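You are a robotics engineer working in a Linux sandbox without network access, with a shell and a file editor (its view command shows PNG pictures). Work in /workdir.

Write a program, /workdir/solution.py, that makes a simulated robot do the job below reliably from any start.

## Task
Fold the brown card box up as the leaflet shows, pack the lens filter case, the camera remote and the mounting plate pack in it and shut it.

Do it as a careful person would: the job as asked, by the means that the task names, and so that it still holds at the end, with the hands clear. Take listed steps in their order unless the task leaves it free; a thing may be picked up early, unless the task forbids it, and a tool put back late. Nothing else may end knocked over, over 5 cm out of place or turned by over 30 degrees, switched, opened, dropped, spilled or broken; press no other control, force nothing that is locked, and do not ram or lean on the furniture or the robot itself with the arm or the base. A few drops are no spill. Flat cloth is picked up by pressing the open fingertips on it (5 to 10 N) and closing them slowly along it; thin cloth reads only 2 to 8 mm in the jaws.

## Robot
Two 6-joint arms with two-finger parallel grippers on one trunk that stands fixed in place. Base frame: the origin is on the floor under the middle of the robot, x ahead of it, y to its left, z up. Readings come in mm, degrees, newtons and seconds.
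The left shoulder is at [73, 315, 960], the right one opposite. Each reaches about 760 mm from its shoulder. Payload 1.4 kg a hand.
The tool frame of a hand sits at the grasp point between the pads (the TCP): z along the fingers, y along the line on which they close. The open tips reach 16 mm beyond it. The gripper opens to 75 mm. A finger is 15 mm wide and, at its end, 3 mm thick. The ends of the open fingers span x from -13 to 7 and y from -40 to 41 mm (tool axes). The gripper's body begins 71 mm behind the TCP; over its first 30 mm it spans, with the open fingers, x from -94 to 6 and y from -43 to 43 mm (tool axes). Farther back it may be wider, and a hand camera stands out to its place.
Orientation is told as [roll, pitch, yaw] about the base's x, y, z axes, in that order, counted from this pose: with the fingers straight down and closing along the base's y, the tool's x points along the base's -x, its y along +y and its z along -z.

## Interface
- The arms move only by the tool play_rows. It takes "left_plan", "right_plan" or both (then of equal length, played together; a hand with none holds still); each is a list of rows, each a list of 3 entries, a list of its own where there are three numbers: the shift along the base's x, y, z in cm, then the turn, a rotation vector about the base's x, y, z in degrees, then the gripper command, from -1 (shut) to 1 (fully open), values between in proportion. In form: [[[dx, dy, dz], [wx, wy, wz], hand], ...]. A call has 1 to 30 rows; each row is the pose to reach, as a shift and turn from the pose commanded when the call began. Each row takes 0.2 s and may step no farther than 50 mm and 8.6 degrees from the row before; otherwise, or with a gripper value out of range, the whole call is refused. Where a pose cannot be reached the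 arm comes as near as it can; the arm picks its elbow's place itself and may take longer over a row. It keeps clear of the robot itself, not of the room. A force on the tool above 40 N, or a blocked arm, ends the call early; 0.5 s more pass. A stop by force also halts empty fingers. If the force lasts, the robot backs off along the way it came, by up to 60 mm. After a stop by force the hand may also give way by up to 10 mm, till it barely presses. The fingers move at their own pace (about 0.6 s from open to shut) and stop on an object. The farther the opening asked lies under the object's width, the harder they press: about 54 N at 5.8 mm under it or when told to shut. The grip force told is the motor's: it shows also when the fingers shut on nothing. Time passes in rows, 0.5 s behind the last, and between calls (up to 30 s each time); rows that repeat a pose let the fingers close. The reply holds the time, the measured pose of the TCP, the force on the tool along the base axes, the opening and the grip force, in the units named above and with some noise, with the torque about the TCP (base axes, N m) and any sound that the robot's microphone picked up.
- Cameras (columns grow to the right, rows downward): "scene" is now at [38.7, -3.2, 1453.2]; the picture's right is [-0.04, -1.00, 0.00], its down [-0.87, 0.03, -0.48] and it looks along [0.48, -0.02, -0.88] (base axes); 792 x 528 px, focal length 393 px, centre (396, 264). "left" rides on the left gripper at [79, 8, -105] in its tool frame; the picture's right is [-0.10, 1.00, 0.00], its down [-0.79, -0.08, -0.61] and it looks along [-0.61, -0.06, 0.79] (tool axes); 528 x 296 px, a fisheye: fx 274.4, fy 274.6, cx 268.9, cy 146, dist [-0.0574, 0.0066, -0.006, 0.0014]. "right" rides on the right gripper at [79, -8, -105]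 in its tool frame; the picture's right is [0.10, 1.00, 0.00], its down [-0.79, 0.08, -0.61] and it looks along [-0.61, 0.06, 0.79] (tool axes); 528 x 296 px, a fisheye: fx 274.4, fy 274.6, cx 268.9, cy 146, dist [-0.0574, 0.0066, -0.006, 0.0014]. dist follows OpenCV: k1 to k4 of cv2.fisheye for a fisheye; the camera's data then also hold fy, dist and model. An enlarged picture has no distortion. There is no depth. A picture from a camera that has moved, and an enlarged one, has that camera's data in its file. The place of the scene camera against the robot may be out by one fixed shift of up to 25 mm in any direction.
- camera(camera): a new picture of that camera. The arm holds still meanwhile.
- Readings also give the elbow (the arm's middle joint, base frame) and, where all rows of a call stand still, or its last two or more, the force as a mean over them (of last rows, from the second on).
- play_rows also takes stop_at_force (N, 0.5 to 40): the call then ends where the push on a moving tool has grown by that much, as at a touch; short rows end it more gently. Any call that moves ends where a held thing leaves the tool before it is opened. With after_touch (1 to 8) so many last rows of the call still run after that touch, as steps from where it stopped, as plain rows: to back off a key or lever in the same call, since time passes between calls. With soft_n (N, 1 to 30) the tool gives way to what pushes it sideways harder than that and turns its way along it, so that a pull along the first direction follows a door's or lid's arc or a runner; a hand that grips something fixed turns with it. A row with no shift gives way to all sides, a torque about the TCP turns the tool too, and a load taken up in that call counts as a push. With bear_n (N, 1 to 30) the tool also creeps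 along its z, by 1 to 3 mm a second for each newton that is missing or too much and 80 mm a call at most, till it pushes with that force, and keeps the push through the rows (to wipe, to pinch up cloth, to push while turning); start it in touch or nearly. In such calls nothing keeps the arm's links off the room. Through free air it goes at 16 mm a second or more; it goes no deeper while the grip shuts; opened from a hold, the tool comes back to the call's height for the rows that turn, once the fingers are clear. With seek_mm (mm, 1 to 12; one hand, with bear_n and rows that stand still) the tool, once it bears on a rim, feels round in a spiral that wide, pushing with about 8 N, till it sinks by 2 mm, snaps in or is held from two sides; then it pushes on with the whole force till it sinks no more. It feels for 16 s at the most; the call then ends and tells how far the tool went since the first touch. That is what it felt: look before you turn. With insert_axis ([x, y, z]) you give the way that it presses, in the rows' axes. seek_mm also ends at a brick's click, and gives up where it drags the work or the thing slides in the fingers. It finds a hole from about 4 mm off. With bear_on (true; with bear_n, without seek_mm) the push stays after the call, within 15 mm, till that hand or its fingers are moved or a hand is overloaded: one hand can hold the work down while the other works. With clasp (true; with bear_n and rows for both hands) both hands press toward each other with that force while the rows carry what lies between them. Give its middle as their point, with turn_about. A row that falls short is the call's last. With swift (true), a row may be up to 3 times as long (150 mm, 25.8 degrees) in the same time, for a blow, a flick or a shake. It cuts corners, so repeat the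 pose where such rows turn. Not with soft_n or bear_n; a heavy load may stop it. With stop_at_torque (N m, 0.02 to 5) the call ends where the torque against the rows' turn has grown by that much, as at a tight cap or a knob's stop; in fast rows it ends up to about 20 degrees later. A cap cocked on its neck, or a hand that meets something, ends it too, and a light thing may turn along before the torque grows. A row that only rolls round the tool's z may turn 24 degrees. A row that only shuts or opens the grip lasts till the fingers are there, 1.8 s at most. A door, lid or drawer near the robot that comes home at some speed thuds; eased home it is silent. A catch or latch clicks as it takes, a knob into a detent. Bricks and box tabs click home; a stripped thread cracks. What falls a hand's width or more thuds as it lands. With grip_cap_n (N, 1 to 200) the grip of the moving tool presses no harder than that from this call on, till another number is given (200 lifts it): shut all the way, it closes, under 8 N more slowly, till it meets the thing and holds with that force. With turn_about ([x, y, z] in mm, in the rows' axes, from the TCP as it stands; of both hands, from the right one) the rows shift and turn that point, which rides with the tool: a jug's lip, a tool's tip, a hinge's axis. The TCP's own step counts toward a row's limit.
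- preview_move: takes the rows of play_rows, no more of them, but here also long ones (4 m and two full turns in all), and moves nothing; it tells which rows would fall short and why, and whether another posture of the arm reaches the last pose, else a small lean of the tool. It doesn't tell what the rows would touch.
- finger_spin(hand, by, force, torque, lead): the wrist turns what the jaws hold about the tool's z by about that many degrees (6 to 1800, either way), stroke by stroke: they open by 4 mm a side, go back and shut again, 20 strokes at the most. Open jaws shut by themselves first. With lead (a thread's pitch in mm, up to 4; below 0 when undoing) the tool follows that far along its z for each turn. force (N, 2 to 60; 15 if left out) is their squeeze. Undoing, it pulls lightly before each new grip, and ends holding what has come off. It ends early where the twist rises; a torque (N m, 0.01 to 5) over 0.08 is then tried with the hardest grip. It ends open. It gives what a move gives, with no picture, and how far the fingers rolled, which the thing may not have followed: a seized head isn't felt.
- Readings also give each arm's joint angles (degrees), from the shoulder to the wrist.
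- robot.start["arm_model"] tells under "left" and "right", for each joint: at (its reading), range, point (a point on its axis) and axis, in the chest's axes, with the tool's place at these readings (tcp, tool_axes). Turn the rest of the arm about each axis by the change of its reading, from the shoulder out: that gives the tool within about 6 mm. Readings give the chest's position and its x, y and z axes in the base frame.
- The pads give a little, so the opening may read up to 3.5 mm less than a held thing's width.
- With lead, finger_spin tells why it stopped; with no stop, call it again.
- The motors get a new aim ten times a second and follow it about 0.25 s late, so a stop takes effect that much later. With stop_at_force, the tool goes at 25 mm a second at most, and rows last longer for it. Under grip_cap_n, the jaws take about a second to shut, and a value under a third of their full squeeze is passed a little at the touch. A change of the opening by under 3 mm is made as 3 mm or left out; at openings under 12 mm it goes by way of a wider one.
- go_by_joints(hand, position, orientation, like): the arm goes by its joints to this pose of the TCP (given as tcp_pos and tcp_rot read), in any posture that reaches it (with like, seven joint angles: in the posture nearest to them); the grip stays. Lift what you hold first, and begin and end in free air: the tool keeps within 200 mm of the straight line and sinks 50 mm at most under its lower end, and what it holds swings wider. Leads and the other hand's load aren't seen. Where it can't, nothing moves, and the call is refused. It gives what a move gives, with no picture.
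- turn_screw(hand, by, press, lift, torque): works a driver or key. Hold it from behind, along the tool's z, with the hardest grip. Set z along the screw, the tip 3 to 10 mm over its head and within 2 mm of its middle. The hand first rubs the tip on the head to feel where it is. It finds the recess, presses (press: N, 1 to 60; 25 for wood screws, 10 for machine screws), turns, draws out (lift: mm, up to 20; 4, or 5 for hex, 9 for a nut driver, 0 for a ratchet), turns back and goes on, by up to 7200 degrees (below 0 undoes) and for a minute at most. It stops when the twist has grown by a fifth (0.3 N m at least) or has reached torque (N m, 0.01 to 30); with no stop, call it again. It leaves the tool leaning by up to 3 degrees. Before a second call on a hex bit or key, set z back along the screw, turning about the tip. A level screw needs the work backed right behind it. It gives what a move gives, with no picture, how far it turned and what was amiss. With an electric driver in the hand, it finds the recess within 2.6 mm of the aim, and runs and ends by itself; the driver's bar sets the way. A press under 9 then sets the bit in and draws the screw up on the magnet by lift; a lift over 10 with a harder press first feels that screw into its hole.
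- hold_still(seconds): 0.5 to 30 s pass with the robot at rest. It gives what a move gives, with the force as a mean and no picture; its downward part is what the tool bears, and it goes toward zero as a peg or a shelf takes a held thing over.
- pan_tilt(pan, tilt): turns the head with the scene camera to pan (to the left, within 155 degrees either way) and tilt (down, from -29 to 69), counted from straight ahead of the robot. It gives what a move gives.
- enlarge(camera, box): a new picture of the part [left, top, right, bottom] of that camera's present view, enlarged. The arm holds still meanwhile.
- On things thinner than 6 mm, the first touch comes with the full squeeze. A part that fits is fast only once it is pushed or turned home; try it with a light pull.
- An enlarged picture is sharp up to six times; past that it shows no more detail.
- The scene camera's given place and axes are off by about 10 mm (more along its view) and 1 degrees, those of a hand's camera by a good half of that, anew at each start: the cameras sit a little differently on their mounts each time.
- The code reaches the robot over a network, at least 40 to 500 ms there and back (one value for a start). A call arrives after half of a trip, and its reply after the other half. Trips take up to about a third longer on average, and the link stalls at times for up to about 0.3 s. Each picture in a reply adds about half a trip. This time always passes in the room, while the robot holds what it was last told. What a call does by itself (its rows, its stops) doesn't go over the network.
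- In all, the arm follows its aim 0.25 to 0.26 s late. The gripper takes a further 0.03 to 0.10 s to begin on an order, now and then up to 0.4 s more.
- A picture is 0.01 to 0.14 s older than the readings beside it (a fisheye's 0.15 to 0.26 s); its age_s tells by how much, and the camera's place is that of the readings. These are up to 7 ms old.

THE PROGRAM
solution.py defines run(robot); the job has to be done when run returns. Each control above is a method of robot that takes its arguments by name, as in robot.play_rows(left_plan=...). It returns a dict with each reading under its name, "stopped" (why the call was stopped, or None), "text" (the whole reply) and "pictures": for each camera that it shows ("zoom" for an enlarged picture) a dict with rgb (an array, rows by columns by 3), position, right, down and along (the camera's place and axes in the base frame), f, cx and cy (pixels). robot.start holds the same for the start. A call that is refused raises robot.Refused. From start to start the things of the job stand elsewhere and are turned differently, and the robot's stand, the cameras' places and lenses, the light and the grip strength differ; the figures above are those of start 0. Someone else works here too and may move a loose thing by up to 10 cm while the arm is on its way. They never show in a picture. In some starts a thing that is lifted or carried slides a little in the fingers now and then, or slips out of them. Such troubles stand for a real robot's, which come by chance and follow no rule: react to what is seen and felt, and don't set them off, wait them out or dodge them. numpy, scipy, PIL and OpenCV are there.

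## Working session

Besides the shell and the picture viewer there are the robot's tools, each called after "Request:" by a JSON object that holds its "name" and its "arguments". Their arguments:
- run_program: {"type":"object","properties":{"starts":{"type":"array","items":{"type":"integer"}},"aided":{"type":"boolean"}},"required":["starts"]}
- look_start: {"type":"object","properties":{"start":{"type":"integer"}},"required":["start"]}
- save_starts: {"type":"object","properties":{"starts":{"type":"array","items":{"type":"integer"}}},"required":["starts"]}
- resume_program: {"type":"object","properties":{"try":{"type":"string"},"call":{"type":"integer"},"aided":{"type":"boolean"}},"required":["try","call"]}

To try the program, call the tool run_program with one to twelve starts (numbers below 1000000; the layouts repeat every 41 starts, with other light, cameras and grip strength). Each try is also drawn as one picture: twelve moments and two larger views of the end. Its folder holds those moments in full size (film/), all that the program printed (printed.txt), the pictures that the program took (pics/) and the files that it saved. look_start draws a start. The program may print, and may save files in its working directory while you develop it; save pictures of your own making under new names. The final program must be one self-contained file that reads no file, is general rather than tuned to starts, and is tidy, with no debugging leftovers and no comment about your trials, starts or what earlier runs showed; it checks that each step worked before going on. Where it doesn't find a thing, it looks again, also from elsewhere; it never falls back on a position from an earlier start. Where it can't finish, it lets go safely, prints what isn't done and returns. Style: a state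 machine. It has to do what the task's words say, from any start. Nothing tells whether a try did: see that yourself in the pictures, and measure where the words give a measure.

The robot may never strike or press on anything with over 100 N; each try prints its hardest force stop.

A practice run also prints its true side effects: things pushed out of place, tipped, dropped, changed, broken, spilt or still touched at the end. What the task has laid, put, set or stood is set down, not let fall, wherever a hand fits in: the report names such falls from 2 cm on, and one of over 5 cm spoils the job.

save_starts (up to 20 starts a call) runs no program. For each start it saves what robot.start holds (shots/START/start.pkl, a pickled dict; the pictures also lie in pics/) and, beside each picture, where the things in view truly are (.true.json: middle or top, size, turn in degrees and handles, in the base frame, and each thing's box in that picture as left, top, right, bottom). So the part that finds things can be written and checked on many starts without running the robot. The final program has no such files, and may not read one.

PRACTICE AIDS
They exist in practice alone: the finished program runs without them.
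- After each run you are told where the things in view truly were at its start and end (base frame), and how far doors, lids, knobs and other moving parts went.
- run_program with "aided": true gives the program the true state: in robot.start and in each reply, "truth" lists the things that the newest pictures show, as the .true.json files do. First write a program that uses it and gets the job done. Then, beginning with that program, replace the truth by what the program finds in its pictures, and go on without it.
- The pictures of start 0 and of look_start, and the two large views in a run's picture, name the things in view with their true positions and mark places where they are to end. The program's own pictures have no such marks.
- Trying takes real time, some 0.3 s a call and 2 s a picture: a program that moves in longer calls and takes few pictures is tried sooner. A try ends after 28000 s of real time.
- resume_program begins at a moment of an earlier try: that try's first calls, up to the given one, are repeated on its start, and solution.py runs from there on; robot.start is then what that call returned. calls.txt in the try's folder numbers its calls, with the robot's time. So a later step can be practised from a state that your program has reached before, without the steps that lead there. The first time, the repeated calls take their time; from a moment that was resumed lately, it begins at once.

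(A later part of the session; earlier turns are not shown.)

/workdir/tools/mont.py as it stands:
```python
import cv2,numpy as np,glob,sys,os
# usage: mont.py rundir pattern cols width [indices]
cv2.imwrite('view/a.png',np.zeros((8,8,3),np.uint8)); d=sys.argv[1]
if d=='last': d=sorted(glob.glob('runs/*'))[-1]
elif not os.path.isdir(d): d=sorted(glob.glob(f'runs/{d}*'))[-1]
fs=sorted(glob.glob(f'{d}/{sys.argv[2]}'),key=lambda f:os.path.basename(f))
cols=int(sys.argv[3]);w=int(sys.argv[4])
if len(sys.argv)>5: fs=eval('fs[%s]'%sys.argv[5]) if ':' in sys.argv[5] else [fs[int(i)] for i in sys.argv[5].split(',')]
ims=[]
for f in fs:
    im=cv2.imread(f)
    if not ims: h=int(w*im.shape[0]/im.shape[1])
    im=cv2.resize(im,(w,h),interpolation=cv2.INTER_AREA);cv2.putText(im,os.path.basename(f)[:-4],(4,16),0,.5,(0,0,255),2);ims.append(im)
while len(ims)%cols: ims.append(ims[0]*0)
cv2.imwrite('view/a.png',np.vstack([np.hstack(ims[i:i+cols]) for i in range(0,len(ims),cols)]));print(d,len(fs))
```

```bash
cd /workdir && cat dev/fold7.py dev/fold8.py dev/e15.py dev/e16.py; cat tools/mk tools/R tools/L
```

```text
def reach(h,poses):
    m=1e9;a=0
    for p,R in poses:
        q,mm=ik(h,p,R); m=min(m,mm)
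        if m<0: return m,99
        a=max(a,amp(h,q))
    return m,a
def crease(g,name,hands=('left','right'),keys=None,park=True):
    """keys: (phi,u,z) of the point between the tips"""
    pt,inw,L,span=HINGE[name]; B=g.box(); inw=B.V(*inw,0); t=np.cross(UP,inw); o=[]
    keys=keys or((-4,-30,0),(18,-26,10),(38,-23,18))
    for h in hands:
        for k in(-1,-.5,0,.5,1):
            c=B.P(*pt,0)+t*span*k
            for cam in(1,-1):
                for beta in(0,10,-10,20,-20,30,-30):
                    m,a=reach(h,[(c+inw*u+UP*z-16*handR(inw,phi,beta,cam)[:,2],handR(inw,phi,beta,cam)) for phi,u,z in keys])
                    if m>=3: o.append((abs(beta)*.15+a+max(0,20-m)*.3+abs(k),h,k,cam,beta,a,m))
    if not o: return None
    _,h,k,cam,beta,a,m=min(o); log(name,h,k,cam,beta,a,m)
    other='left' if h=='right' else 'right'
    if park and np.linalg.norm(g.pos(other)-PARK[other][0])>40: g.joints(other,PARK[other])
    return Crease(g,h,B.P(*pt,0)+t*span*k,inw,L,beta,cam,name)
def grasp(s,th0):
    g=s.g; L=s.L; w=min(75,L*cosd(th0)+20); s.lev=0; s.bias=A(0,0,0)
    z=0 if th0<35 else L*sind(th0)-28; h=L*sind(th0)-z+1
    c=-L*cosd(th0)-13+w/2 if th0<75 else 0
    g.joints(s.h,s.pose(c,90,0,0,w))
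    s.go(s.pose(c,z+15,0,0,w),hold=1,grip_cap_n=200)
    s.bias=g.servo(s.h,s.pose(c,z+15,0,0,w),n=1)
    s.go(s.pose(c,z+1.5,0,0,w,0 if z else 2,c),s.pose(c,z+1.5,0,0,w,0 if z else 6,c),step=12); s.st('down')
    ze=L-h-4
    s.go((None,None,grip(max(0,h/np.tan(np.radians(th0+15))))),*[s.pose(c*(1-f*f),z+1.5+(ze-z)*f,0,0,0,6,c*(1-f)) for f in(.1,.3,.55,.8,1)],hold=1); s.st('shut')
    return g.w(s.h)<8 and g.w(s.h)>1
def hinge(s):
    g=s.g; u,t,z=s.loc(g.pt(s.h)); ph=s.phi(); r=(z-1.5)/cosd(ph)
    return u-r*sind(ph),r
def roll(s,u0,r,ph,P=6,M=.3,w=0): return s.pose(u0+r*sind(ph),1.5+r*cosd(ph),ph,0,w,P,u0+M*1000/P if P else 0)
def over(s,ph1,hold):
    g=s.g; u0,r=hinge(s); s.bias=A(0,0,0)
    s.go(*[roll(s,u0,r,ph) for ph in np.linspace(0,ph1,7)[1:]],hold=1); s.st('top')
    if hold: g.call('hold_still',seconds=hold)
    s.go(*[roll(s,u0,r,ph,2,0) for ph in np.linspace(ph1,ph1*.6-37,5)[1:]]); s.st('back')
    ph=s.phi()
    s.go((None,None,grip(30)),roll(s,u0,r+50,ph,0,w=30)); g.call('camera',camera=s.h); s.st('free')
def side(g,name,hold):
    for ph1 in(50,45,40,35):
        C=crease(g,name,keys=((0,-25,0),(0,0,38),(ph1,38*sind(ph1),38*cosd(ph1))))
        if C and abs(C.beta)<=20: break
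    log('ph1',ph1)
    if grasp(C,g.T[name]['now']): over(C,ph1,hold)
def hold(g,h,a,b,P=10,lean=(0,0),F=(0,0),z=3):
    """press shut fingers on the blank at (a,b); lean: where the body leans to, box axes, degrees"""
    B=g.box(); pt=B.P(a,b,z); o=[]
    zt=unit(-UP-B.V(np.tan(np.radians(lean[0])),np.tan(np.radians(lean[1])),0))
    for yaw in range(0,360,15):
        R=frame(zt,B.V(cosd(yaw),sind(yaw),0)); m,am=reach(h,[(pt-16*zt,R)])
        if m>3: o.append((am+max(0,20-m)*.3+3*abs(sind(yaw)),yaw,R))
    _,yaw,R=min(o,key=lambda x:x[0])
    g.joints(h,aim(h,pt+UP*90,R,0))
    g.move(**{h:[aim(h,pt+UP*15,R,0)]},hold=1)
    g.move(**{h:[aim(h,pt,R,0,F=-UP*2),aim(h,pt,R,0,F=-UP*P+B.V(*F,0))]},step=12)
    log('hold',h,yaw,B.of(g.pt(h)),g.F(h))
    return pt,R
def unhold(g,h,H):
    pt,R=H; g.move(**{h:[aim(h,pt+UP*10,R,0),aim(h,pt+UP*110,R,0)]},step=20)
def ear(g,h,sa,sb,peak=135,wait=5):
    B=g.box(); nm=('left' if sa>0 else 'right'); th=g.T[nm+' side']['now']; nm+=(' front ear' if sb>0 else ' back ear')
    e=B.V(sa*cosd(th),0,sind(th)); n=B.V(-sa*sind(th),0,cosd(th)); o=B.P(sa*91.6,sb*88.4,1.5); d0=B.V(0,sb,0)
    def pose(psi,up,cam,w=None,P=0):
        d=d0*cosd(psi)+n*sind(psi); return aim(h,o+e*up+d*35,frame(-e*cosd(cam[1])+d*sind(cam[1]),d*cam[0]),w,F=-UP*P)
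    p0=g.T[nm]['now'] if nm in g.T else 0
    best=max((min(15,reach(h,[pose(p,u,cam)[:2] for p,u in((p0,95),(p0,35),(peak/2,35),(peak,35),(75,100))])[0])-abs(cam[1])*.3,cam) for cam in[(c,b) for c in(1,-1) for b in(0,10,-10,20,-20)]); cam=best[1]; log(nm,best)
    g.joints(h,pose(p0,95,cam))
    g.move(**{h:[pose(p0,75,cam,36)]},hold=1)
    g.move(**{h:[pose(p0,37,cam,36)]},hold=1)
    g.move(**{h:[pose(p0,37,cam,0)]},hold=1,grip_cap_n=200)
    def st(t):
        if t=='free': log(g.n,t,B.of(g.pt(h)),'w',g.w(h),'F',B.M.T@g.F(h),'Tz %.2f'%g.Tq(h)[2],g.tb(),g.angles())
    st('grip')
    g.move(**{h:[pose(p,37,cam,0,2) for p in np.linspace(p0,peak,19)[1:]]},turn=8.4,hold=1); st('peak')
    if wait: g.call('hold_still',seconds=wait)
    r=(peak-14)*.64
    g.move(**{h:[pose(p,37,cam,0,0) for p in np.linspace(peak,r,8)[1:]]},turn=8.4); st('back')
    g.move(**{h:[(None,None,grip(24)),pose(r,100,cam,24)]}); st('free')

def carry(g,h,sa,T,b=0):
    B=g.box(); th=g.T[('left' if sa>0 else 'right')+' side']['now']
    def pose(X,up,v,w=None):
        e=X.V(sa*cosd(th),0,sind(th)); d=X.V(0,1,0)
        return aim(h,X.P(sa*91.6,b,1.5)+e*up,frame(-e*cosd(v[1])+d*sind(v[1]),d*v[0]),w)
    best=max((min(15,reach(h,[pose(X,u,v)[:2] for X in(B,T) for u in(35,100)])[0])-abs(v[1])*.3,v) for v in[(c,b) for c in(1,-1) for b in(0,15,-15,30,-30)]); v=best[1]; log('carry',best)
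    g.joints(h,pose(B,100,v)); g.move(**{h:[pose(B,75,v,36),pose(B,37,v,36)]},hold=1); g.move(**{h:[pose(B,37,v,0)]},hold=1,grip_cap_n=200)
    g.move(**{h:[pose(Box(B.c+(T.c-B.c)*f,B.yaw+(T.yaw-B.yaw)*f),37,v,0) for f in np.linspace(0,1,7)[1:]]},step=20,turn=5,hold=1)
    g.move(**{h:[(None,None,grip(30)),pose(T,100,v,30)]}); log('carried',g.tb(),g.angles())
def park(g,*hs):
    for h in hs or PARK:
        if np.linalg.norm(g.pos(h)-PARK[h][0])>30: g.joints(h,PARK[h])
def look(g,w=450):
    park(g); g.call('camera',camera='scene'); g.zoom(g.box().c,w); log('look',g.tb(),g.angles())
def ear(g,h,sa,sb,peak=135,wait=5):
    B=g.box(); nm=('left' if sa>0 else 'right'); th=g.T[nm+' side']['now']; nm+=(' front ear' if sb>0 else ' back ear')
    o=B.P(sa*91.6,sb*88.4,1.5); d0=B.V(0,sb,0)
    def pose(psi,up,v,w=None,P=0,free=False):
        cam,beta,t=v; e=B.V(sa*cosd(t),0,sind(t)); d=d0*cosd(psi)+B.V(-sa*sind(t),0,cosd(t))*sind(psi)
        R=frame(-e*cosd(beta)+d*sind(beta),d*cam)
        if free: psi=psi if psi>40 else psi/3; d=d0*cosd(psi)+B.V(-sa*sind(th),0,cosd(th))*sind(psi); return aim(h,o+B.V(sa*cosd(th),0,sind(th))*45+e*(up-45)+d*40,R,w)
        return aim(h,o+e*up+d*40,R,w,F=-UP*P)
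    p0=20
    best=max((min(15,reach(h,[pose(p,u,v,free=u>40)[:2] for p,u in((p0,85),(p0,35),(peak/2,35),(peak,35),(75,85))])[0])-abs(v[1])*.3-abs(v[2]-85)*.3,v) for v in[(c,b,t) for c in(1,-1) for b in(0,10,-10,20,-20) for t in(78,85,92,99)]); v=best[1]; log(nm,best)
    g.joints(h,pose(p0,85,v,free=True))
    g.move(**{h:[pose(p0,80,v,36,free=True)]},hold=1)
    g.move(**{h:[pose(p0,37,v,36,free=True)]},hold=1)
    g.move(**{h:[(None,None,-1),pose(p0,37,v,0)]},grip_cap_n=200)
    def st(t):
        if t=='free': log(g.n,t,B.of(g.pt(h)),'w',g.w(h),'F',B.M.T@g.F(h),'Tz %.2f'%g.Tq(h)[2],g.tb(),g.angles())
    st('grip')
    g.move(**{h:[pose(p,37,v,0,2) for p in np.linspace(p0,peak,19)[1:]]},turn=8.4,hold=1); st('peak')
    if wait: g.call('hold_still',seconds=wait)
    r=(peak-14)*.64
    g.move(**{h:[pose(p,37,v,0,0) for p in np.linspace(peak,r,8)[1:]]},turn=8.4); st('back')
    g.move(**{h:[(None,None,grip(28)),pose(r,85,v,28,free=True)]}); st('free')
def d2(a): return A(-cosd(a),sind(a))
def onwall(c1,S,s): return A(0,1.5)+59*d2(c1)+6.8*d2(c1+S/2)+s*d2(c1+S)+1.5*d2(c1+S-90)
def two(s,T1,T2,F=(0,0),at=None,under=0):
    """fingertips at T1 (inner) and T2 (outer), in (u,z); F acts at `at`"""
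    d=T1-T2; w=np.hypot(*d); ph=-atand(d[1],d[0]); m=(T1+T2)/2; at=m if at is None else at
    return aim(s.h,s.at(*m)+s.bias,handR(s.inw,ph,s.beta,s.cam),w-under,TIP,s.inw*F[0]+UP*F[1],s.at(*at))
def wall(g,cam=-1):
    B=g.box(); return Crease(g,'left',B.P(0,91.6,0),B.V(0,-1,0),59,0,cam,'front wall')
def lift(g,r,top=85,ph1=25):
    s=wall(g); B=g.box()
    def p(c1,ph,f,w=0):
        c3=A(0,1.5)+65.8*d2(c1); T=c3+r*d2(90+ph); F=f*d2(c1+90)
        return aim(s.h,s.at(*T),handR(s.inw,ph,0,s.cam),w,TIP,s.inw*F[0]+UP*F[1],s.at(*c3))
    for c in((10,20,30,40),(55,70,top)):
        s.go(*[p(c1,ph1*c1/top,4.5) for c1 in c],step=15); s.st('lift')
    g.zoom(B.P(0,100,30),300); g.call('hold_still',seconds=4)
    s.go(p(70,15,2),p(52,0,0)); s.st('back')
    s.go((None,None,grip(30)),(p(52,0,0)[0]+UP*45,None,grip(30))); s.st('free'); g.zoom(B.P(0,100,30),300)
def front(g):
    B=g.box(); s=wall(g)
    def p(T2,ph,w,F=(0,0)): return two(s,A(*T2)+w*d2(180+ph),A(*T2),F)
    s.go(p((-110,100),-30,72),p((-115,45),-60,72),p((-105,28),-60,72),hold=1,grip_cap_n=200); s.st('start')
    s.go(p((-80,28),-60,72,(0,0)),p((-50,28),-60,72,(2,0)),p((-28,28),-60,72,(3,-1)),step=15); s.st('touch'); g.zoom(B.P(0,100,30),300)
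    s.go(p((-15,32),-50,68,(4.5,-1)),p((-1.5,35),-40,64,(6,-2)),step=15,turn=5); s.st('up'); g.zoom(B.P(0,100,30),300)
    for SS in((90,105,120),(135,150),(165,)):
        ps=[]
        for S in SS:
            T1=onwall(90,S,45); n=-4.5*d2(S)
            ps.append(two(s,T1,A(-1.5,np.interp(S,(90,150,180),(35,26,20))),(6,n[1]),None))
        s.go(*ps,turn=5); s.st('S%d'%S); g.zoom(B.P(0,100,30),300)
    s.go(two(s,A(8,20),A(-1.5,20),(3,-3),under=10),hold=3); s.st('shut'); g.zoom(B.P(0,100,30),300)
    g.call('hold_still',seconds=5)
    s.go(two(s,A(8,20),A(-1.5,20),under=10),(None,None,grip(30)),hold=1); s.st('open')
    s.go(two(s,A(18,100),A(-12,100)))
def over(s,ph1,peak,hold,ph2=None):
    g=s.g; u0,r=hinge(s); s.bias=A(0,0,0); o=A(u0,1.5); ph2=ph2 or ph1
    s.go(*[roll(s,u0,r,ph,5,.2) for ph in np.linspace(0,ph1,7)[1:]]); s.st('top')
    def p(th,ph,w,F):
        T2=o+r*d2(th)+1.5*d2(th-90); return two(s,T2+w*d2(180+ph),T2,F)
    w=((o+r*d2(peak)+1.5*d2(peak-90))[1]-3)/sind(ph2)-2.5
    s.go(p((90+ph1+peak)/2,(ph1+ph2)/2,w,(2,-5)),p(peak,ph2,w,(2,-9)),p(peak,ph2,w,(2,-14)),hold=1); s.st('press %.0f'%w)
    if hold: g.call('hold_still',seconds=hold)
    rest=(peak-14)*.66
    s.go(p(peak,ph2,w,(1,-4)),*[p(th,min(ph1,th-90),max(w,20),(0,0)) for th in np.linspace(peak,rest-6,6)[1:]]); s.st('back')
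    s.go((p(rest-6,rest-96,30,(0,0))[0]+UP*55,None,grip(30))); g.call('camera',camera=s.h); s.st('free')
def side(g,name,peak=150,hold=6,hands=('left','right')):
    L=HINGE[name][2]-20
    for ph1 in(45,40,35,30):
        C=crease(g,name,hands,keys=((0,-25,0),(0,0,L),(0,0,90),(ph1,L*sind(ph1),L*cosd(ph1)),(ph1,L+3,12)))
        if C and abs(C.beta)<=20: break
    log('ph1',ph1)
    if grasp(C,g.T[name]['now']): over(C,ph1,peak,hold)
def grasp(s,th0):
    g=s.g; L=s.L; w=min(75,L*cosd(th0)+22); s.lev=0; s.bias=A(0,0,0)
    z=0 if th0<35 else L*sind(th0)-24; h=L*sind(th0)-z+1
    c=-L*cosd(th0)-13+w/2
    g.joints(s.h,s.pose(c,90,0,0,w))
    s.go(s.pose(c,z+15,0,0,w),hold=1,grip_cap_n=200)
    s.bias=g.servo(s.h,s.pose(c,z+15,0,0,w),n=1)
    if z: s.go(s.pose(c,z+1.5,0,0,w)); s.st('down')
    else:
        s.go(s.pose(c,1.5,0,0,w,2,c),s.pose(c,1.5,0,0,w,5,c),step=12); s.st('down')
        s.bias=s.bias+UP*np.clip(s.loc(g.pt(s.h))[2]-1.5,-8,8)
    s.go(s.pose(c,z+1.5,0,0,0,0 if z else 4,c),hold=4,grip_cap_n=20); s.st('bite')
    ze=L-h-2
    s.go(*[s.pose(c*(1-f*f),z+1.5+(ze-z)*f,0,0,0,4,c*(1-f)) for f in(.1,.3,.55,.8,1)],hold=1,grip_cap_n=200); s.st('shut')
    if g.w(s.h)<8 and g.w(s.h)>1: return True
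    s.go((None,None,grip(40)),s.pose(0,100,0,0,40)); return False
def grasp(s,th0):
    g=s.g; L=s.L; w=min(75,L*cosd(th0)+22); s.lev=0; s.bias=A(0,0,0)
    z=0 if th0<35 else L*sind(th0)-22; h=L*sind(th0)-z
    c=-L*cosd(th0)-13+w/2
    g.joints(s.h,s.pose(c,90,0,0,w))
    s.go(s.pose(c,z+15,0,0,w),hold=1,grip_cap_n=200)
    s.bias=g.servo(s.h,s.pose(c,z+15,0,0,w),n=1)
    if z: s.go(s.pose(c,z+1.5,0,0,w)); s.st('down')
    else:
        s.go(s.pose(c,1.5,0,0,w,2,c),s.pose(c,1.5,0,0,w,5,c),step=12); s.st('down')
        s.bias=s.bias+UP*np.clip(s.loc(g.pt(s.h))[2]-1.5,-8,8)
    ps=[]; w0=h/np.tan(np.radians(min(th0,85)))
    for w in list(np.arange(w0+4,12,-5))+[0,0,0]:
        lead=w+5 if w else (10,5,0)[sum(p[2]==-1 for p in ps)]
        th=max(th0,atand(h,lead)); u=-L*cosd(th)+min(lead,w0)/2
        ps.append(s.pose(u,1.5+L*sind(th)-h,0,0,w,4,u*.5))
    s.go(*ps,hold=1); s.st('shut')
    if g.w(s.h)<8 and g.w(s.h)>1: return True
    s.go((None,None,grip(40)),s.pose(0,100,0,0,40)); return False
def over(s,ph1,peak,hold):
    g=s.g; L=s.L; u0,r=hinge(s); r-=s.bias[2]; s.bias=UP*s.bias[2]; o=A(u0,1.5)
    s.go(*[roll(s,u0,r,ph,4,.2) for ph in np.linspace(0,ph1,7)[1:]]); s.st('top r%.0f'%r)
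    def T2(th,r): return o+r*d2(th)+1.5*d2(th-90)
    T1=A(u0+L+8,4); a=T2(90+ph1,r); b=T2(140,r); a1=a+3*d2(180+ph1)
    s.go(*[two(s,a1+(T1-a1)*f,a+(b-a)*f,(0,-4-3*f)) for f in np.linspace(0,1,7)[1:]],hold=1); s.st('anchor')
    e=T2(peak,min(r,L-22))
    s.go(*[two(s,T1,b+(e-b)*f,(0,-8-4*f)) for f in(.33,.67,1)],hold=2); s.st('flat')
    if hold: g.call('hold_still',seconds=hold)
    rest=(peak-14)*.62; w=np.hypot(*(T1-e))+5
    ps=[two(s,T2(th,r)+w*d2(180+ph),T2(th,r),(0,-F)) for th,ph,F in((peak,12,5),(150,18,2),(130,20,1),(110,15,0),(rest-12,5,0))]
    s.go(*ps,(ps[-1][0]+UP*55,None)); g.call('camera',camera=s.h); s.st('free')
def over(s,ph1,hold):
    g=s.g; u0,r=hinge(s); r-=s.bias[2]; s.bias=UP*s.bias[2]
    s.go(*[roll(s,u0,r,ph,4,.2) for ph in np.linspace(0,ph1,7)[1:]],hold=1+5*hold); s.st('top')
    ph=(76+ph1)*.63-90
    s.go(*[roll(s,u0,r,p,1,0) for p in np.linspace(ph1,ph,5)[1:]],(None,None,grip(30)),roll(s,u0,r+40,ph,0,w=30)); g.call('camera',camera=s.h); s.st('free')
def side(g,name,hold=3,hands=('left','right')):
    L=HINGE[name][2]-20
    for ph1 in(45,40,35,30):
        C=crease(g,name,hands,keys=((0,-25,0),(0,0,L),(0,0,90),(ph1,L*sind(ph1),L*cosd(ph1))))
        if C and abs(C.beta)<=10: break
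    log('ph1',ph1)
    if grasp(C,g.T[name]['now']): over(C,ph1,hold)
def deep(g,name,peak,hold=6,P=15,hands=('left','right')):
    th0=g.T[name]['now']; L=HINGE[name][2]; u1=min(75-L*cosd(th0)-7,L+6)
    s=crease(g,name,hands,keys=((0,u1-37,0),(0,u1-37,80),(30,u1-32,22),(30,u1-10,10)))
    g.joints(s.h,s.pose(u1,85,0,37.5,75))
    s.go(s.pose(u1,75,0,37.5,75),hold=1,grip_cap_n=200)
    s.bias=g.servo(s.h,s.pose(u1,75,0,37.5,75),n=1)
    s.go(s.pose(u1,15,0,37.5,75),s.pose(u1,3,4,37.5,75,2,u1),s.pose(u1,3,4,37.5,75,7,u1),step=20); s.st('down')
    u1,_,z=s.loc(g.pt(s.h,s.f1(75))); s.bias=A(0,0,0)
    e=A(0,1.5)+min(33,L-17)*d2(peak)+1.5*d2(peak-90); w=np.hypot(u1-e[0],e[1]-4); ph=min(32,atand(e[1]-4,u1-e[0]))
    if ph==32: w=(u1*np.tan(np.radians(180-peak))-1)/(sind(32)+cosd(32)*np.tan(np.radians(180-peak)))
    def p(ph,w,P,x=0): return s.pose(u1,z,ph,w/2,w,P,u1-x)
    s.go(p(4,75,P),p(30,70,P),*[p(30,x,P,8) for x in np.linspace(70,w+8,5)[1:]],p(ph,w,P,10),turn=5,hold=2); s.st('flat w%.0f ph%.0f'%(w,ph))
    if hold: g.call('hold_still',seconds=hold)
    s.go(p(ph,w+6,P*.7,5),p(25,50,8),p(15,72,6),p(8,75,3),s.pose(u1-3,z+15,3,37.5,75),s.pose(u1-10,85,0,37.5,75),step=20); g.call('camera',camera=s.h); s.st('free')
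def sag(h,p,R,F,at):
    p1,R1=loaded(h,p,R,F,at); return max(np.linalg.norm(p1-p)/6,np.degrees(Rot.from_matrix(R1@R.T).magnitude()))
def crease(g,name,hands=('left','right'),keys=None,park=True,load=None):
    """keys: (phi,u,z) of the point between the tips; load: (phi,u,z,P,x)"""
    pt,inw,L,span=HINGE[name]; B=g.box(); inw=B.V(*inw,0); t=np.cross(UP,inw); o=[]
    if not keys: keys=((-4,-30,0),(18,-26,10),(38,-23,18)); load=(38,-23,18,20,15)
    for h in hands:
        for k in(-1,-.5,0,.5,1):
            c=B.P(*pt,0)+t*span*k
            for cam in(1,-1):
                for beta in(0,10,-10,20,-20,30,-30):
                    def ps(phi,u,z): R=handR(inw,phi,beta,cam); return c+inw*u+UP*z-16*R[:,2],R
                    m,a=reach(h,[ps(*x) for x in keys])
                    if m<3: continue
                    sg=sag(h,*ps(*load[:3]),-UP*load[3]+inw*4,c+inw*load[4]) if load else 0
                    o.append((abs(beta)*.15+a+max(0,20-m)*.3+abs(k)+max(0,sg-15),h,k,cam,beta,a,m,sg))
    if not o: return None
    _,h,k,cam,beta,a,m,sg=min(o); log(name,h,k,cam,beta,a,m,'sag',sg)
    other='left' if h=='right' else 'right'
    if park and np.linalg.norm(g.pos(other)-PARK[other][0])>40: g.joints(other,PARK[other])
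    C=Crease(g,h,B.P(*pt,0)+t*span*k,inw,L,beta,cam,name); C.ease=min(1,18.5/max(sg,1)); return C
def deep(g,name,peak,hold=6,P=17,Fu=5,hands=('left','right')):
    th0=g.T[name]['now']; L=HINGE[name][2]; u1=min(75-L*cosd(th0)-6,L+8)
    s=crease(g,name,hands,keys=((0,u1-37,0),(0,u1-37,80),(32,u1-32,22),(32,u1-10,10)),load=(32,u1-10,10,P,u1-5)); P*=s.ease
    g.joints(s.h,s.pose(u1,85,0,37.5,75))
    s.go(s.pose(u1,75,0,37.5,75),hold=1,grip_cap_n=200)
    s.bias=g.servo(s.h,s.pose(u1,75,0,37.5,75),n=1)
    s.go(s.pose(u1,15,0,37.5,75),s.pose(u1,3,4,37.5,75,2,u1),s.pose(u1,3,4,37.5,75,7,u1),step=20); s.st('down')
    u1,_,z=s.loc(g.pt(s.h,s.f1(75))); s.bias=A(0,0,0)
    e=A(0,1.5)+min(35,L-15)*d2(peak)+1.5*d2(peak-90); w=np.hypot(u1-e[0],e[1]-4); ph=min(32,atand(e[1]-4,u1-e[0]))
    if ph==32: w=(u1*np.tan(np.radians(180-peak))-1)/(sind(32)+cosd(32)*np.tan(np.radians(180-peak)))
    def p(ph,w,P,x=0,Fu=0): return s.pose(u1,z,ph,w/2,w,P,u1-x,Fu)
    s.go(p(4,75,P),p(32,70,P,0,Fu/2),*[p(32,x,P,8,Fu) for x in np.linspace(70,w+6,6)[1:]],turn=5,hold=1); s.st('closed')
    s.go(p(ph,w,P,10,Fu/2),hold=2); s.st('flat w%.0f ph%.0f'%(w,ph))
    if hold: g.call('hold_still',seconds=hold)
    u1=s.loc(g.pt(s.h,s.f1(g.w(s.h))))[0]
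    s.go(p(ph,w+6,P*.7,5),p(25,50,8),p(15,72,6),p(8,75,3),s.pose(u1-3,z+15,3,37.5,75),s.pose(u1-10,85,0,37.5,75),step=20); g.call('camera',camera=s.h); s.st('free')
def front1(g):
    B=g.box(); s=wall(g)
    def p(T2,ph,w,F=(0,0)): return two(s,A(*T2)+w*d2(180+ph),A(*T2),F)
    s.go(p((-110,100),-30,72),p((-115,45),-68,72),p((-100,32),-68,72),hold=1,grip_cap_n=200)
    s.bias=g.servo('left',p((-100,32),-68,72),n=1); s.st('start')
    s.go(p((-80,32),-68,72,(0,0)),p((-50,32),-68,72,(2,0)),p((-20,32),-68,72,(3,0)),p((-1.5,32),-68,72,(5,0)),step=15,hold=1); s.st('up')
    for SS in((50,65,80),(90,100),(110,120)):
        ps=[]
        for S in SS:
            T1=onwall(90,S,50)+A(-2,2); n=-4.5*d2(S)
            ps.append(two(s,T1,A(-1.5,35),(5,n[1]),None))
        s.go(*ps,turn=5); s.st('S%d'%S)
    g.zoom(B.P(0,100,30),300)
    return s
def front2(s):
    g=s.g; B=g.box()
    for SS in((130,),(140,),(150,),(165,)):
        ps=[]
        for S in SS:
            T1=onwall(90,S,47); n=-4.5*d2(S)
            ps.append(two(s,T1,A(-1.5,np.interp(S,(120,150,180),(35,26,20))),(4,n[1]),None))
        s.go(*ps,turn=5,hold=1); s.st('S%d'%S)
    g.zoom(B.P(0,100,30),300)
    s.go(two(s,A(8,20),A(-1.5,20),(3,-3),under=10),hold=3); s.st('shut'); g.zoom(B.P(0,100,30),300)
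    g.call('hold_still',seconds=5)
    s.go(two(s,A(8,20),A(-1.5,20),under=-20),hold=1); s.st('open')
    s.go(two(s,A(18,100),A(-12,100)))
def run(robot):
    g=Rig(robot); g.call('camera',camera='scene'); g.T.setdefault('left side',{'now':80}); g.T.setdefault('right side',{'now':80})
    try:
        C=crease(g,'inner wall',('left',),keys=((0,-25,0),(0,0,38),(10,7,38)))
        if grasp(C,17):
            H=hold(g,'right',0,-15,18,(-5,-25),F=(0,3))
            lift(g,hinge(C)[1]); front2(front1(g)); unhold(g,'right',H); look(g)
    except robot.Refused as e: log('REFUSED',e)
    print(g.angles())
def run(robot):
    g=Rig(robot); g.call('camera',camera='scene')
    try:
        deep(g,'right side',156); g.call('camera',camera='scene'); deep(g,'left side',156)
        look(g)
    except robot.Refused as e: log('REFUSED',e)
    print(g.angles())
#!/bin/bash
cd /workdir; cat dev/lib1.py dev/fold2.py dev/fold4.py dev/fold5.py dev/fold6.py dev/fold7.py dev/fold8.py "$@" > solution.py; python3 -m py_compile solution.py
#!/bin/bash
# log of the newest run, last call, montage of its own zooms
cd /workdir; tools/L $1; d=$(ls -d runs/* | tail -1); tail -1 $d/calls.txt; date
#!/bin/bash
# L [start] : log of the newest run
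cd /workdir; d=$(ls -d runs/*start$1* | tail -1); [ -n "$1" ] && d=$(ls -d runs/*start$1 runs/*start$1_* 2>/dev/null | sort | tail -1); echo $d; cut -c1-230 $d/log.txt
```

View /workdir/view/leaf.png

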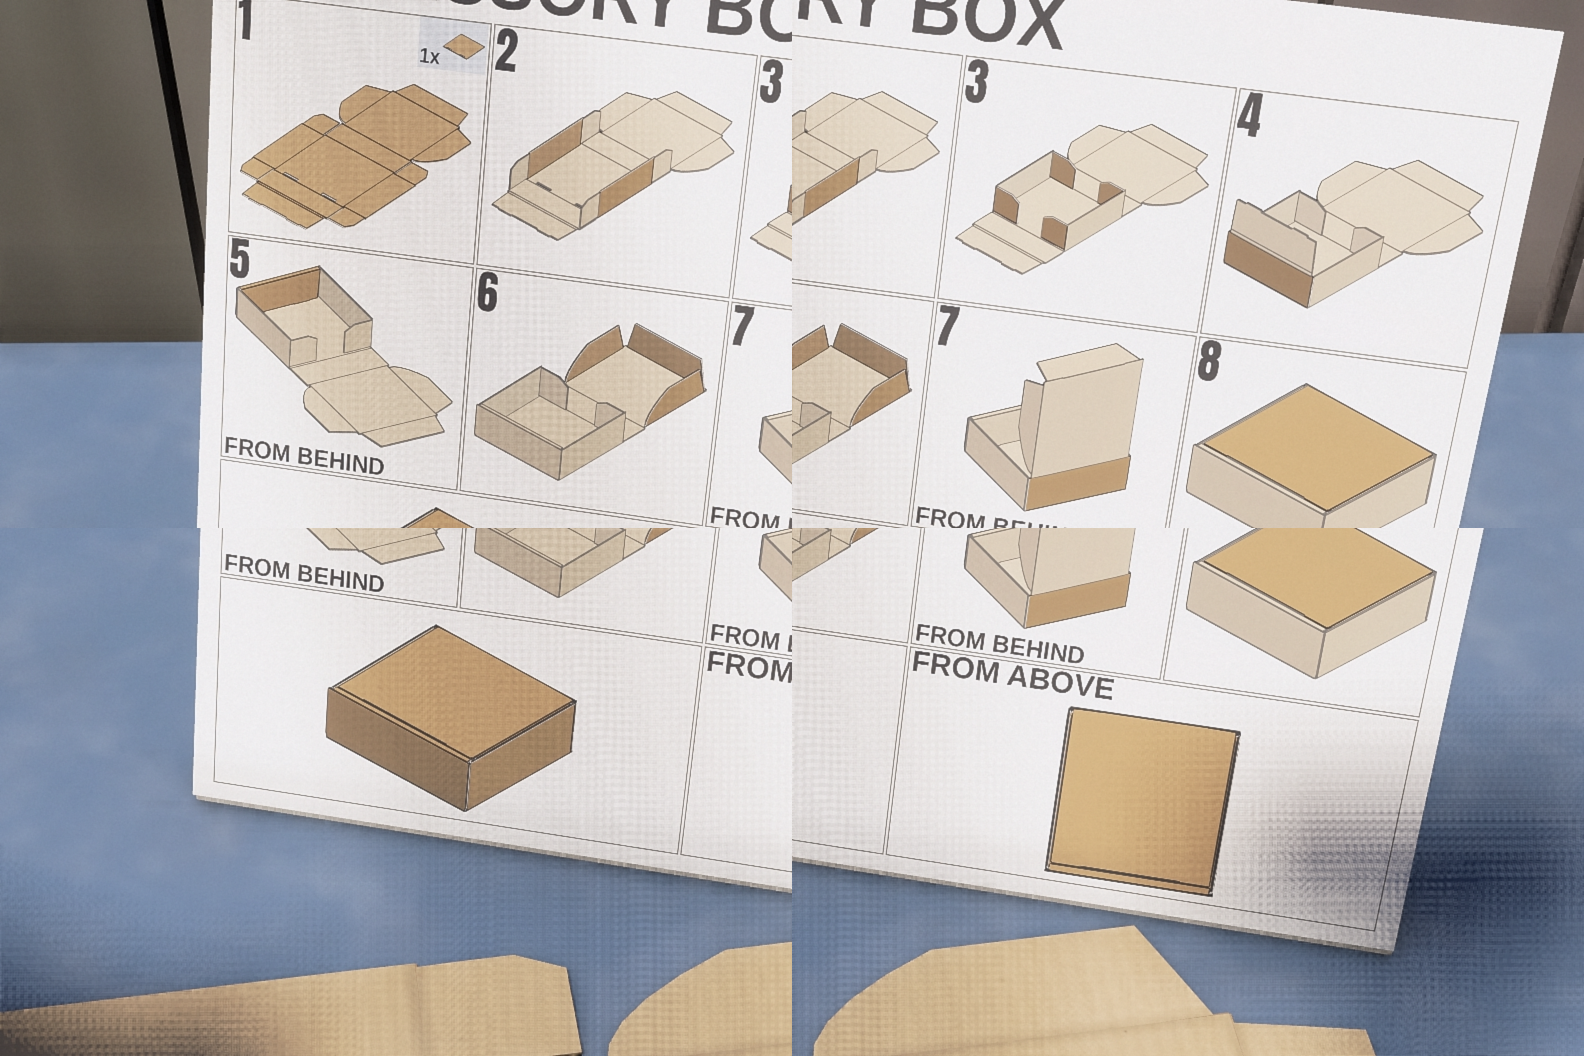

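```bash
cd /workdir && tools/R; ls runs/044_start14 runs/044_start14/pics; cat runs/044_start14/calls.txt | tail -45 | cut -c1-200
```

```text
runs/044_start14
inner wall left 0 -1 0 7.8 48.1 sag 0
5 down [ 6.3 -0.7  0.3] [-68.5  -0.5   0.5] phi 0.1 w 74.8 gf 0.1 F [-0.2 -0.3  5.9] T 0.16 [391.0, 185.0] y11 t0 bw=-1 iw=17 lbe=86 lfe=88 ls=83 l=1 rbe=87 rfe=87 rs=81
6 shut [-0.7  1.2 38.2] [-3.8  1.2 38.2] phi -0.1 w 3.1 gf 6.2 F [-0.7  0.   5.1] T -0.16 [393.0, 182.0] y11 t0 iw=77 lbe=86 lfe=88 ls=83 rbe=86 rfe=87 rs=81 wt=8
hold right 315 [ -8.7 -13.3   9.7] [-2.1 -3.7 20.8]
10 lift [-42.   -0.2  79.3] [-44.8  -0.2  79.9] phi 11.4 w 2.9 gf 5.7 F [-2.6  0.9 -0.1] T 0.05 [393.0, 182.0] y11 t0 fw=38 iw=57 lbe=86 lfe=88 ls=83 rbe=86 rfe=87 rs=81 wt=6
11 lift [19.2 -0.3 99.5] [ 16.1  -0.3 100.9] phi 23.2 w 3.4 gf 8.6 F [-4.1 -4.4 -1.6] T 0.13 [393.0, 182.0] y11 t0 fw=88 iw=28 lbe=86 lfe=89 ls=83 rbe=86 rfe=89 rs=81 wt=-1
15 back [-40.9   0.3  89.7] [-43.8   0.4  89.7] phi 1.0 w 2.9 gf 5.9 F [0.6 0.9 0.3] T 0.04 [393.0, 182.0] y11 t0 fw=52 iw=38 lbe=86 lfe=88 ls=83 rbe=86 rfe=87 rs=81 wt=-1
16 free [-26.9  -1.1 132.1] [-56.7  -1.1 132.5] phi 0.6 w 29.8 gf 0.0 F [ 0.7  0.2 -0.8] T 0.02 [393.0, 182.0] y11 t0 fw=48 iw=38 lbe=86 lfe=88 ls=83 rbe=86 rfe=87 rs=81 wt=-1
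19 start [-72.6   0.   98.5] [-99.8   0.3  31.6] phi -67.9 w 72.2 gf 0.1 F [-0.4 -0.2 -0.1] T 0.00 [393.0, 182.0] y11 t0 fw=48 iw=38 lbe=86 lfe=88 ls=83 rbe=86 rfe=87 rs=81 wt=-1
20 up [26.3 -1.2 95.6] [-0.9 -1.3 28.4] phi -68.0 w 72.5 gf 1.3 F [-6.  -0.4  0.5] T 0.17 [393.0, 182.0] y11 t0 fw=91 iw=44 lbe=86 lfe=92 ls=83 rbe=86 rfe=92 rs=81 wt=2
21 S80 [52.5  1.2 70.4] [-1.   2.1 27.3] phi -38.8 w 68.7 gf 0.9 F [-3.9  1.   1.5] T -0.03 [393.0, 182.0] y11 t0 fw=91 iw=72 lbe=86 lfe=99 ls=83 rbe=86 rfe=97 rs=81 wt=8
22 S100 [55.   3.  56.1] [ 0.   3.5 30.3] phi -25.2 w 60.7 gf 1.9 F [-3.6  2.4  3.9] T 0.23 [393.0, 182.0] y11 t0 fw=92 iw=87 lbe=86 lfe=104 ls=83 rbe=86 rfe=101 rs=81 wt=10
  ! 23 stopped in row 4 (left hand): the held thing left the tool; the commanded pose is now the measured one
23 S120 [49.8  3.7 54. ] [ 0.1  3.9 45.1] phi -10.2 w 50.4 gf 4.1 F [-0.9 -0.   1.4] T -0.05 [393.0, 182.0] y11 t0 fw=91 iw=96 lbe=86 lfe=100 ls=83 rbe=86 rfe=99 rs=82 wt=7
25 S130 [49.3  3.9 50.7] [ 3.5  4.  45.8] phi -6.1 w 46.0 gf 9.3 F [-8.1 -2.2 13.7] T -0.32 [393.0, 181.0] y11 t0 fw=91 iw=100 lbe=86 lfe=100 ls=83 rbe=86 rfe=98 rs=82 wt=6
26 S140 [45.1  4.2 47.1] [ 3.9  4.2 46.9] phi -0.4 w 41.2 gf 11.1 F [-6.1 -1.4 14.8] T 0.05 [393.0, 180.0] y11 t0 fw=91 iw=111 lbe=86 lfe=96 ls=84 rbe=86 rfe=95 rs=83 wt=3
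27 S150 [38.5  4.4 36.4] [ 4.8  4.3 39.1] phi 4.5 w 33.8 gf 5.1 F [-6.1 -1.3 11.2] T -0.13 [394.0, 178.0] y11 t0 fw=90 iw=121 lbe=86 lfe=90 ls=85 rbe=86 rfe=90 rs=85 wt=13
28 S165 [35.7  5.2 33.6] [ 7.6  5.1 39.2] phi 11.2 w 28.6 gf 41.5 F [-7.2 -0.9 13.9] T -1.08 [396.0, 174.0] y11 t0 fw=90 iw=120 lbe=86 lfe=91 ls=86 rbe=86 rfe=91 rs=85 wt=26
30 shut [18.8  5.2 37.8] [ 8.7  5.3 37.3] phi -2.8 w 10.1 gf 32.6 F [-3.   2.9 15.6] T 0.22 [396.0, 174.0] y11 t0 fw=90 iw=124 lbe=86 lfe=90 ls=87 rbe=86 rfe=90 rs=87 wt=48
33 open [27.6  3.4 25.4] [-2.2  3.4 24. ] phi -2.8 w 29.8 gf 1.0 F [ 1.1 -0.8  1.9] T -0.03 [394.0, 180.0] y12 t0 fw=89 iw=109 lbe=86 lfe=90 ls=87 rbe=86 rfe=90 rs=87 wt=41
look [390.0, 183.0] y12 t0 fw=52 iw=73 lbe~86 lfe=88 ls=83 rbe~86 rfe=87 rs=81 wt=29
247 417.3 s enlarge
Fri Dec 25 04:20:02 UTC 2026
runs/044_start14:
calls.txt
film
film.png
log.txt
pics
printed.txt
solution.py

runs/044_start14/pics:
248_zoom.json
248_zoom.png
249_scene.json
249_scene.png
260_scene.json
260_scene.png
261_zoom.json
261_zoom.png
265_zoom.json
265_zoom.png
273_zoom.json
273_zoom.png
278_zoom.json
278_zoom.png
280_zoom.json
280_zoom.png
288_scene.json
288_scene.png
289_zoom.json
289_zoom.png
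203 351.2 s play_rows
204 352.9 s go_by_joints
205 354.4 s go_by_joints
206 354.5 s camera
207 354.8 s camera
208 355.0 s enlarge
209 355.2 s camera
210 356.5 s go_by_joints
211 358.0 s play_rows
212 358.8 s play_rows
213 360.1 s play_rows
214 363.6 s play_rows
215 365.5 s go_by_joints
216 366.9 s play_rows
217 370.0 s play_rows
218 371.6 s play_rows
219 373.5 s play_rows
220 373.6 s camera
221 373.8 s enlarge
222 378.7 s hold_still
223 380.1 s play_rows
224 381.6 s play_rows
225 381.7 s enlarge
226 385.0 s play_rows
227 385.9 s play_rows
228 388.7 s play_rows
229 390.8 s play_rows
230 392.4 s play_rows
231 394.6 s play_rows
232 394.8 s enlarge
233 395.9 s play_rows
234 397.4 s play_rows
235 398.5 s play_rows
236 399.9 s play_rows
237 400.1 s enlarge
238 402.6 s play_rows
239 402.7 s enlarge
240 408.4 s hold_still
241 409.5 s play_rows
242 410.7 s play_rows
243 413.8 s play_rows
244 415.1 s go_by_joints
245 416.9 s go_by_joints
246 417.1 s camera
247 417.3 s enlarge
```

```bash
cd /workdir && python3 tools/mont.py 044 'pics/*zoom.png' 3 600 && python3 -c "
from PIL import Image; print(Image.open('view/a.png').size)"
```

```text
runs/044_start14 7
(1800, 1200)
```

View /workdir/view/a.png

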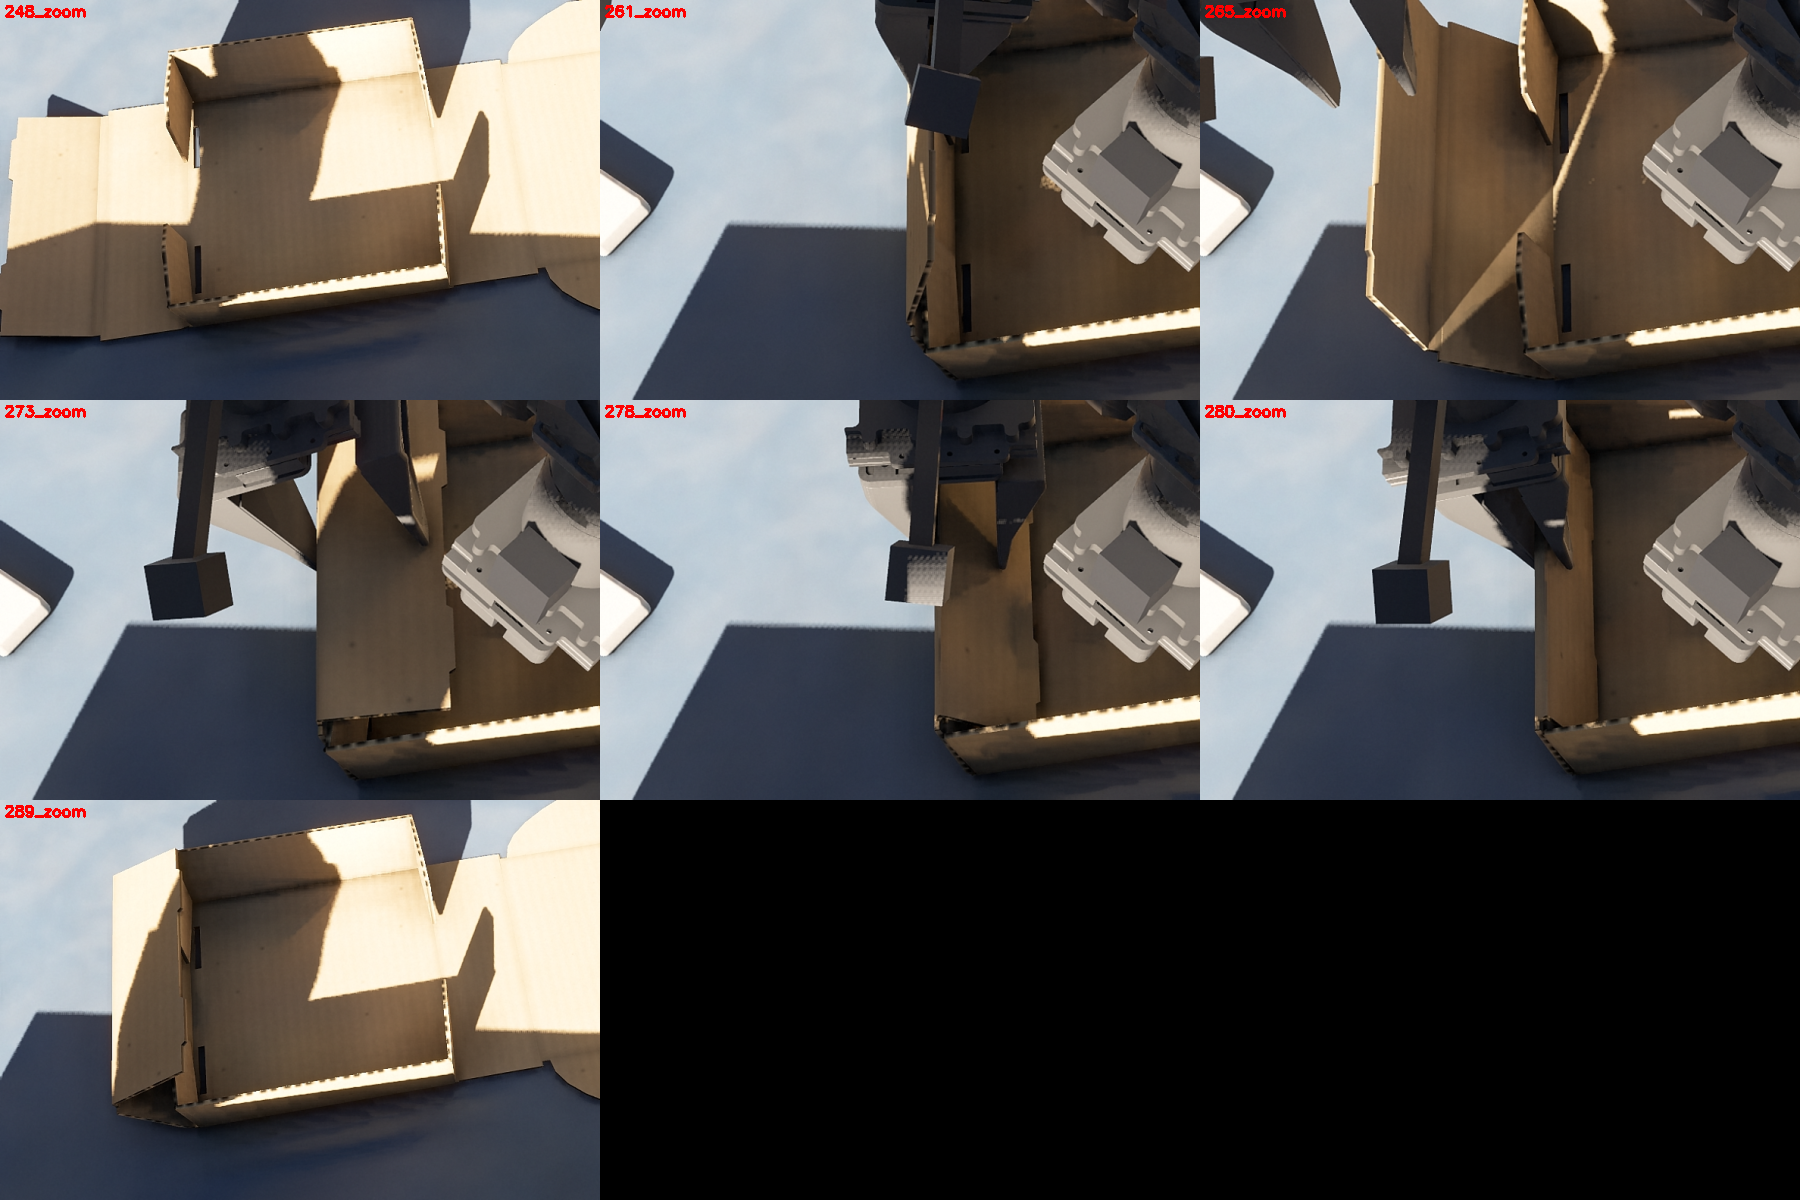

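```bash
cd /workdir && grep -h -E " (shut|top|bite|pinch) " runs/0[234]*/log.txt | sed -E 's/\[[^]]*\]//g' | awk '{print $2,$5,$6,$7,$8}' | sort | uniq -c | sort -k2,2 -k4,4n | head -70; grep -l . runs/044_start14/calls.txt; sed -n 205,216p runs/044_start14/calls.txt
```

```text
      1 bite w 52.5 gf 4.9
      1 bite w 54.4 gf 1.7
      1 bite w 54.4 gf 11.5
      1 pinch w 56.7 gf 1.8
      1 pinch w 57.8 gf 0.1
      1 shut w 0.0 gf 39.0
      1 shut w 0.0 gf 40.7
      1 shut w 0.0 gf 41.0
      1 shut w 0.0 gf 41.2
      1 shut w 2.1 gf 53.1
      1 shut w 2.1 gf 53.6
      2 shut w 2.1 gf 52.5
      2 shut w 2.1 gf 52.7
      1 shut w 2.3 gf 53.1
      1 shut w 2.5 gf 22.5
      1 shut w 2.7 gf 15.9
      1 shut w 3.1 gf 6.2
      1 shut w 3.4 gf 9.7
      1 shut w 10.1 gf 32.6
      1 shut w 52.9 gf 0.1
      1 shut w 56.4 gf 0.1
      1 shut w 61.1 gf 20.9
      1 shut w 62.9 gf 2.8
      1 shut w 62.9 gf 5.3
      1 shut w 63.0 gf 3.8
      1 shut w 63.7 gf 6.3
      1 shut w 67.0 gf 20.1
      1 shut w 67.7 gf 5.2
      1 shut w 69.7 gf 10.7
      1 shut w 72.5 gf 5.2
      1 shut w 72.8 gf 5.0
      1 shut w 72.8 gf 7.3
      1 top 43.8 w 2.7 gf
      1 top 45.9 w 2.5 gf
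      1 top w 2.1 gf 53.0
      1 top w 2.1 gf 53.2
      1 top w 2.1 gf 53.3
      2 top w 2.1 gf 53.1
      1 top w 2.3 gf 24.6
      1 top w 2.5 gf 22.5
      1 top w 2.7 gf 0.0
      1 top w 30.5 gf 0.1
      1 top w 30.7 gf 0.1
      1 top w 31.0 gf 0.0
      1 top w 31.6 gf 0.0
      1 top w 33.0 gf 0.0
      1 top w 33.2 gf 0.2
      1 top w 33.8 gf 0.0
      2 top w 34.0 gf 0.0
      2 top w 34.4 gf 0.0
      1 top w 34.6 gf 0.1
      1 top w 35.0 gf 0.0
      1 top w 35.8 gf 0.0
      1 top w 36.0 gf 0.0
      1 top w 36.1 gf 0.0
      1 top w 36.7 gf 0.0
      1 top w 36.7 gf 0.1
      1 top w 36.9 gf 0.0
      1 top w 37.2 gf 0.1
      2 top w 37.5 gf 0.0
      2 top w 37.7 gf 0.1
      1 top w 37.8 gf 0.0
      1 top w 37.8 gf 0.3
      1 top w 37.9 gf 0.1
      1 top w 38.0 gf 0.1
      1 top w 38.1 gf 0.1
      1 top w 38.3 gf 0.1
      1 top w 38.8 gf 0.2
      1 top w 38.9 gf 0.0
      1 top w 39.0 gf 0.1
runs/044_start14/calls.txt
205 354.4 s go_by_joints
206 354.5 s camera
207 354.8 s camera
208 355.0 s enlarge
209 355.2 s camera
210 356.5 s go_by_joints
211 358.0 s play_rows
212 358.8 s play_rows
213 360.1 s play_rows
214 363.6 s play_rows
215 365.5 s go_by_joints
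216 366.9 s play_rows
```

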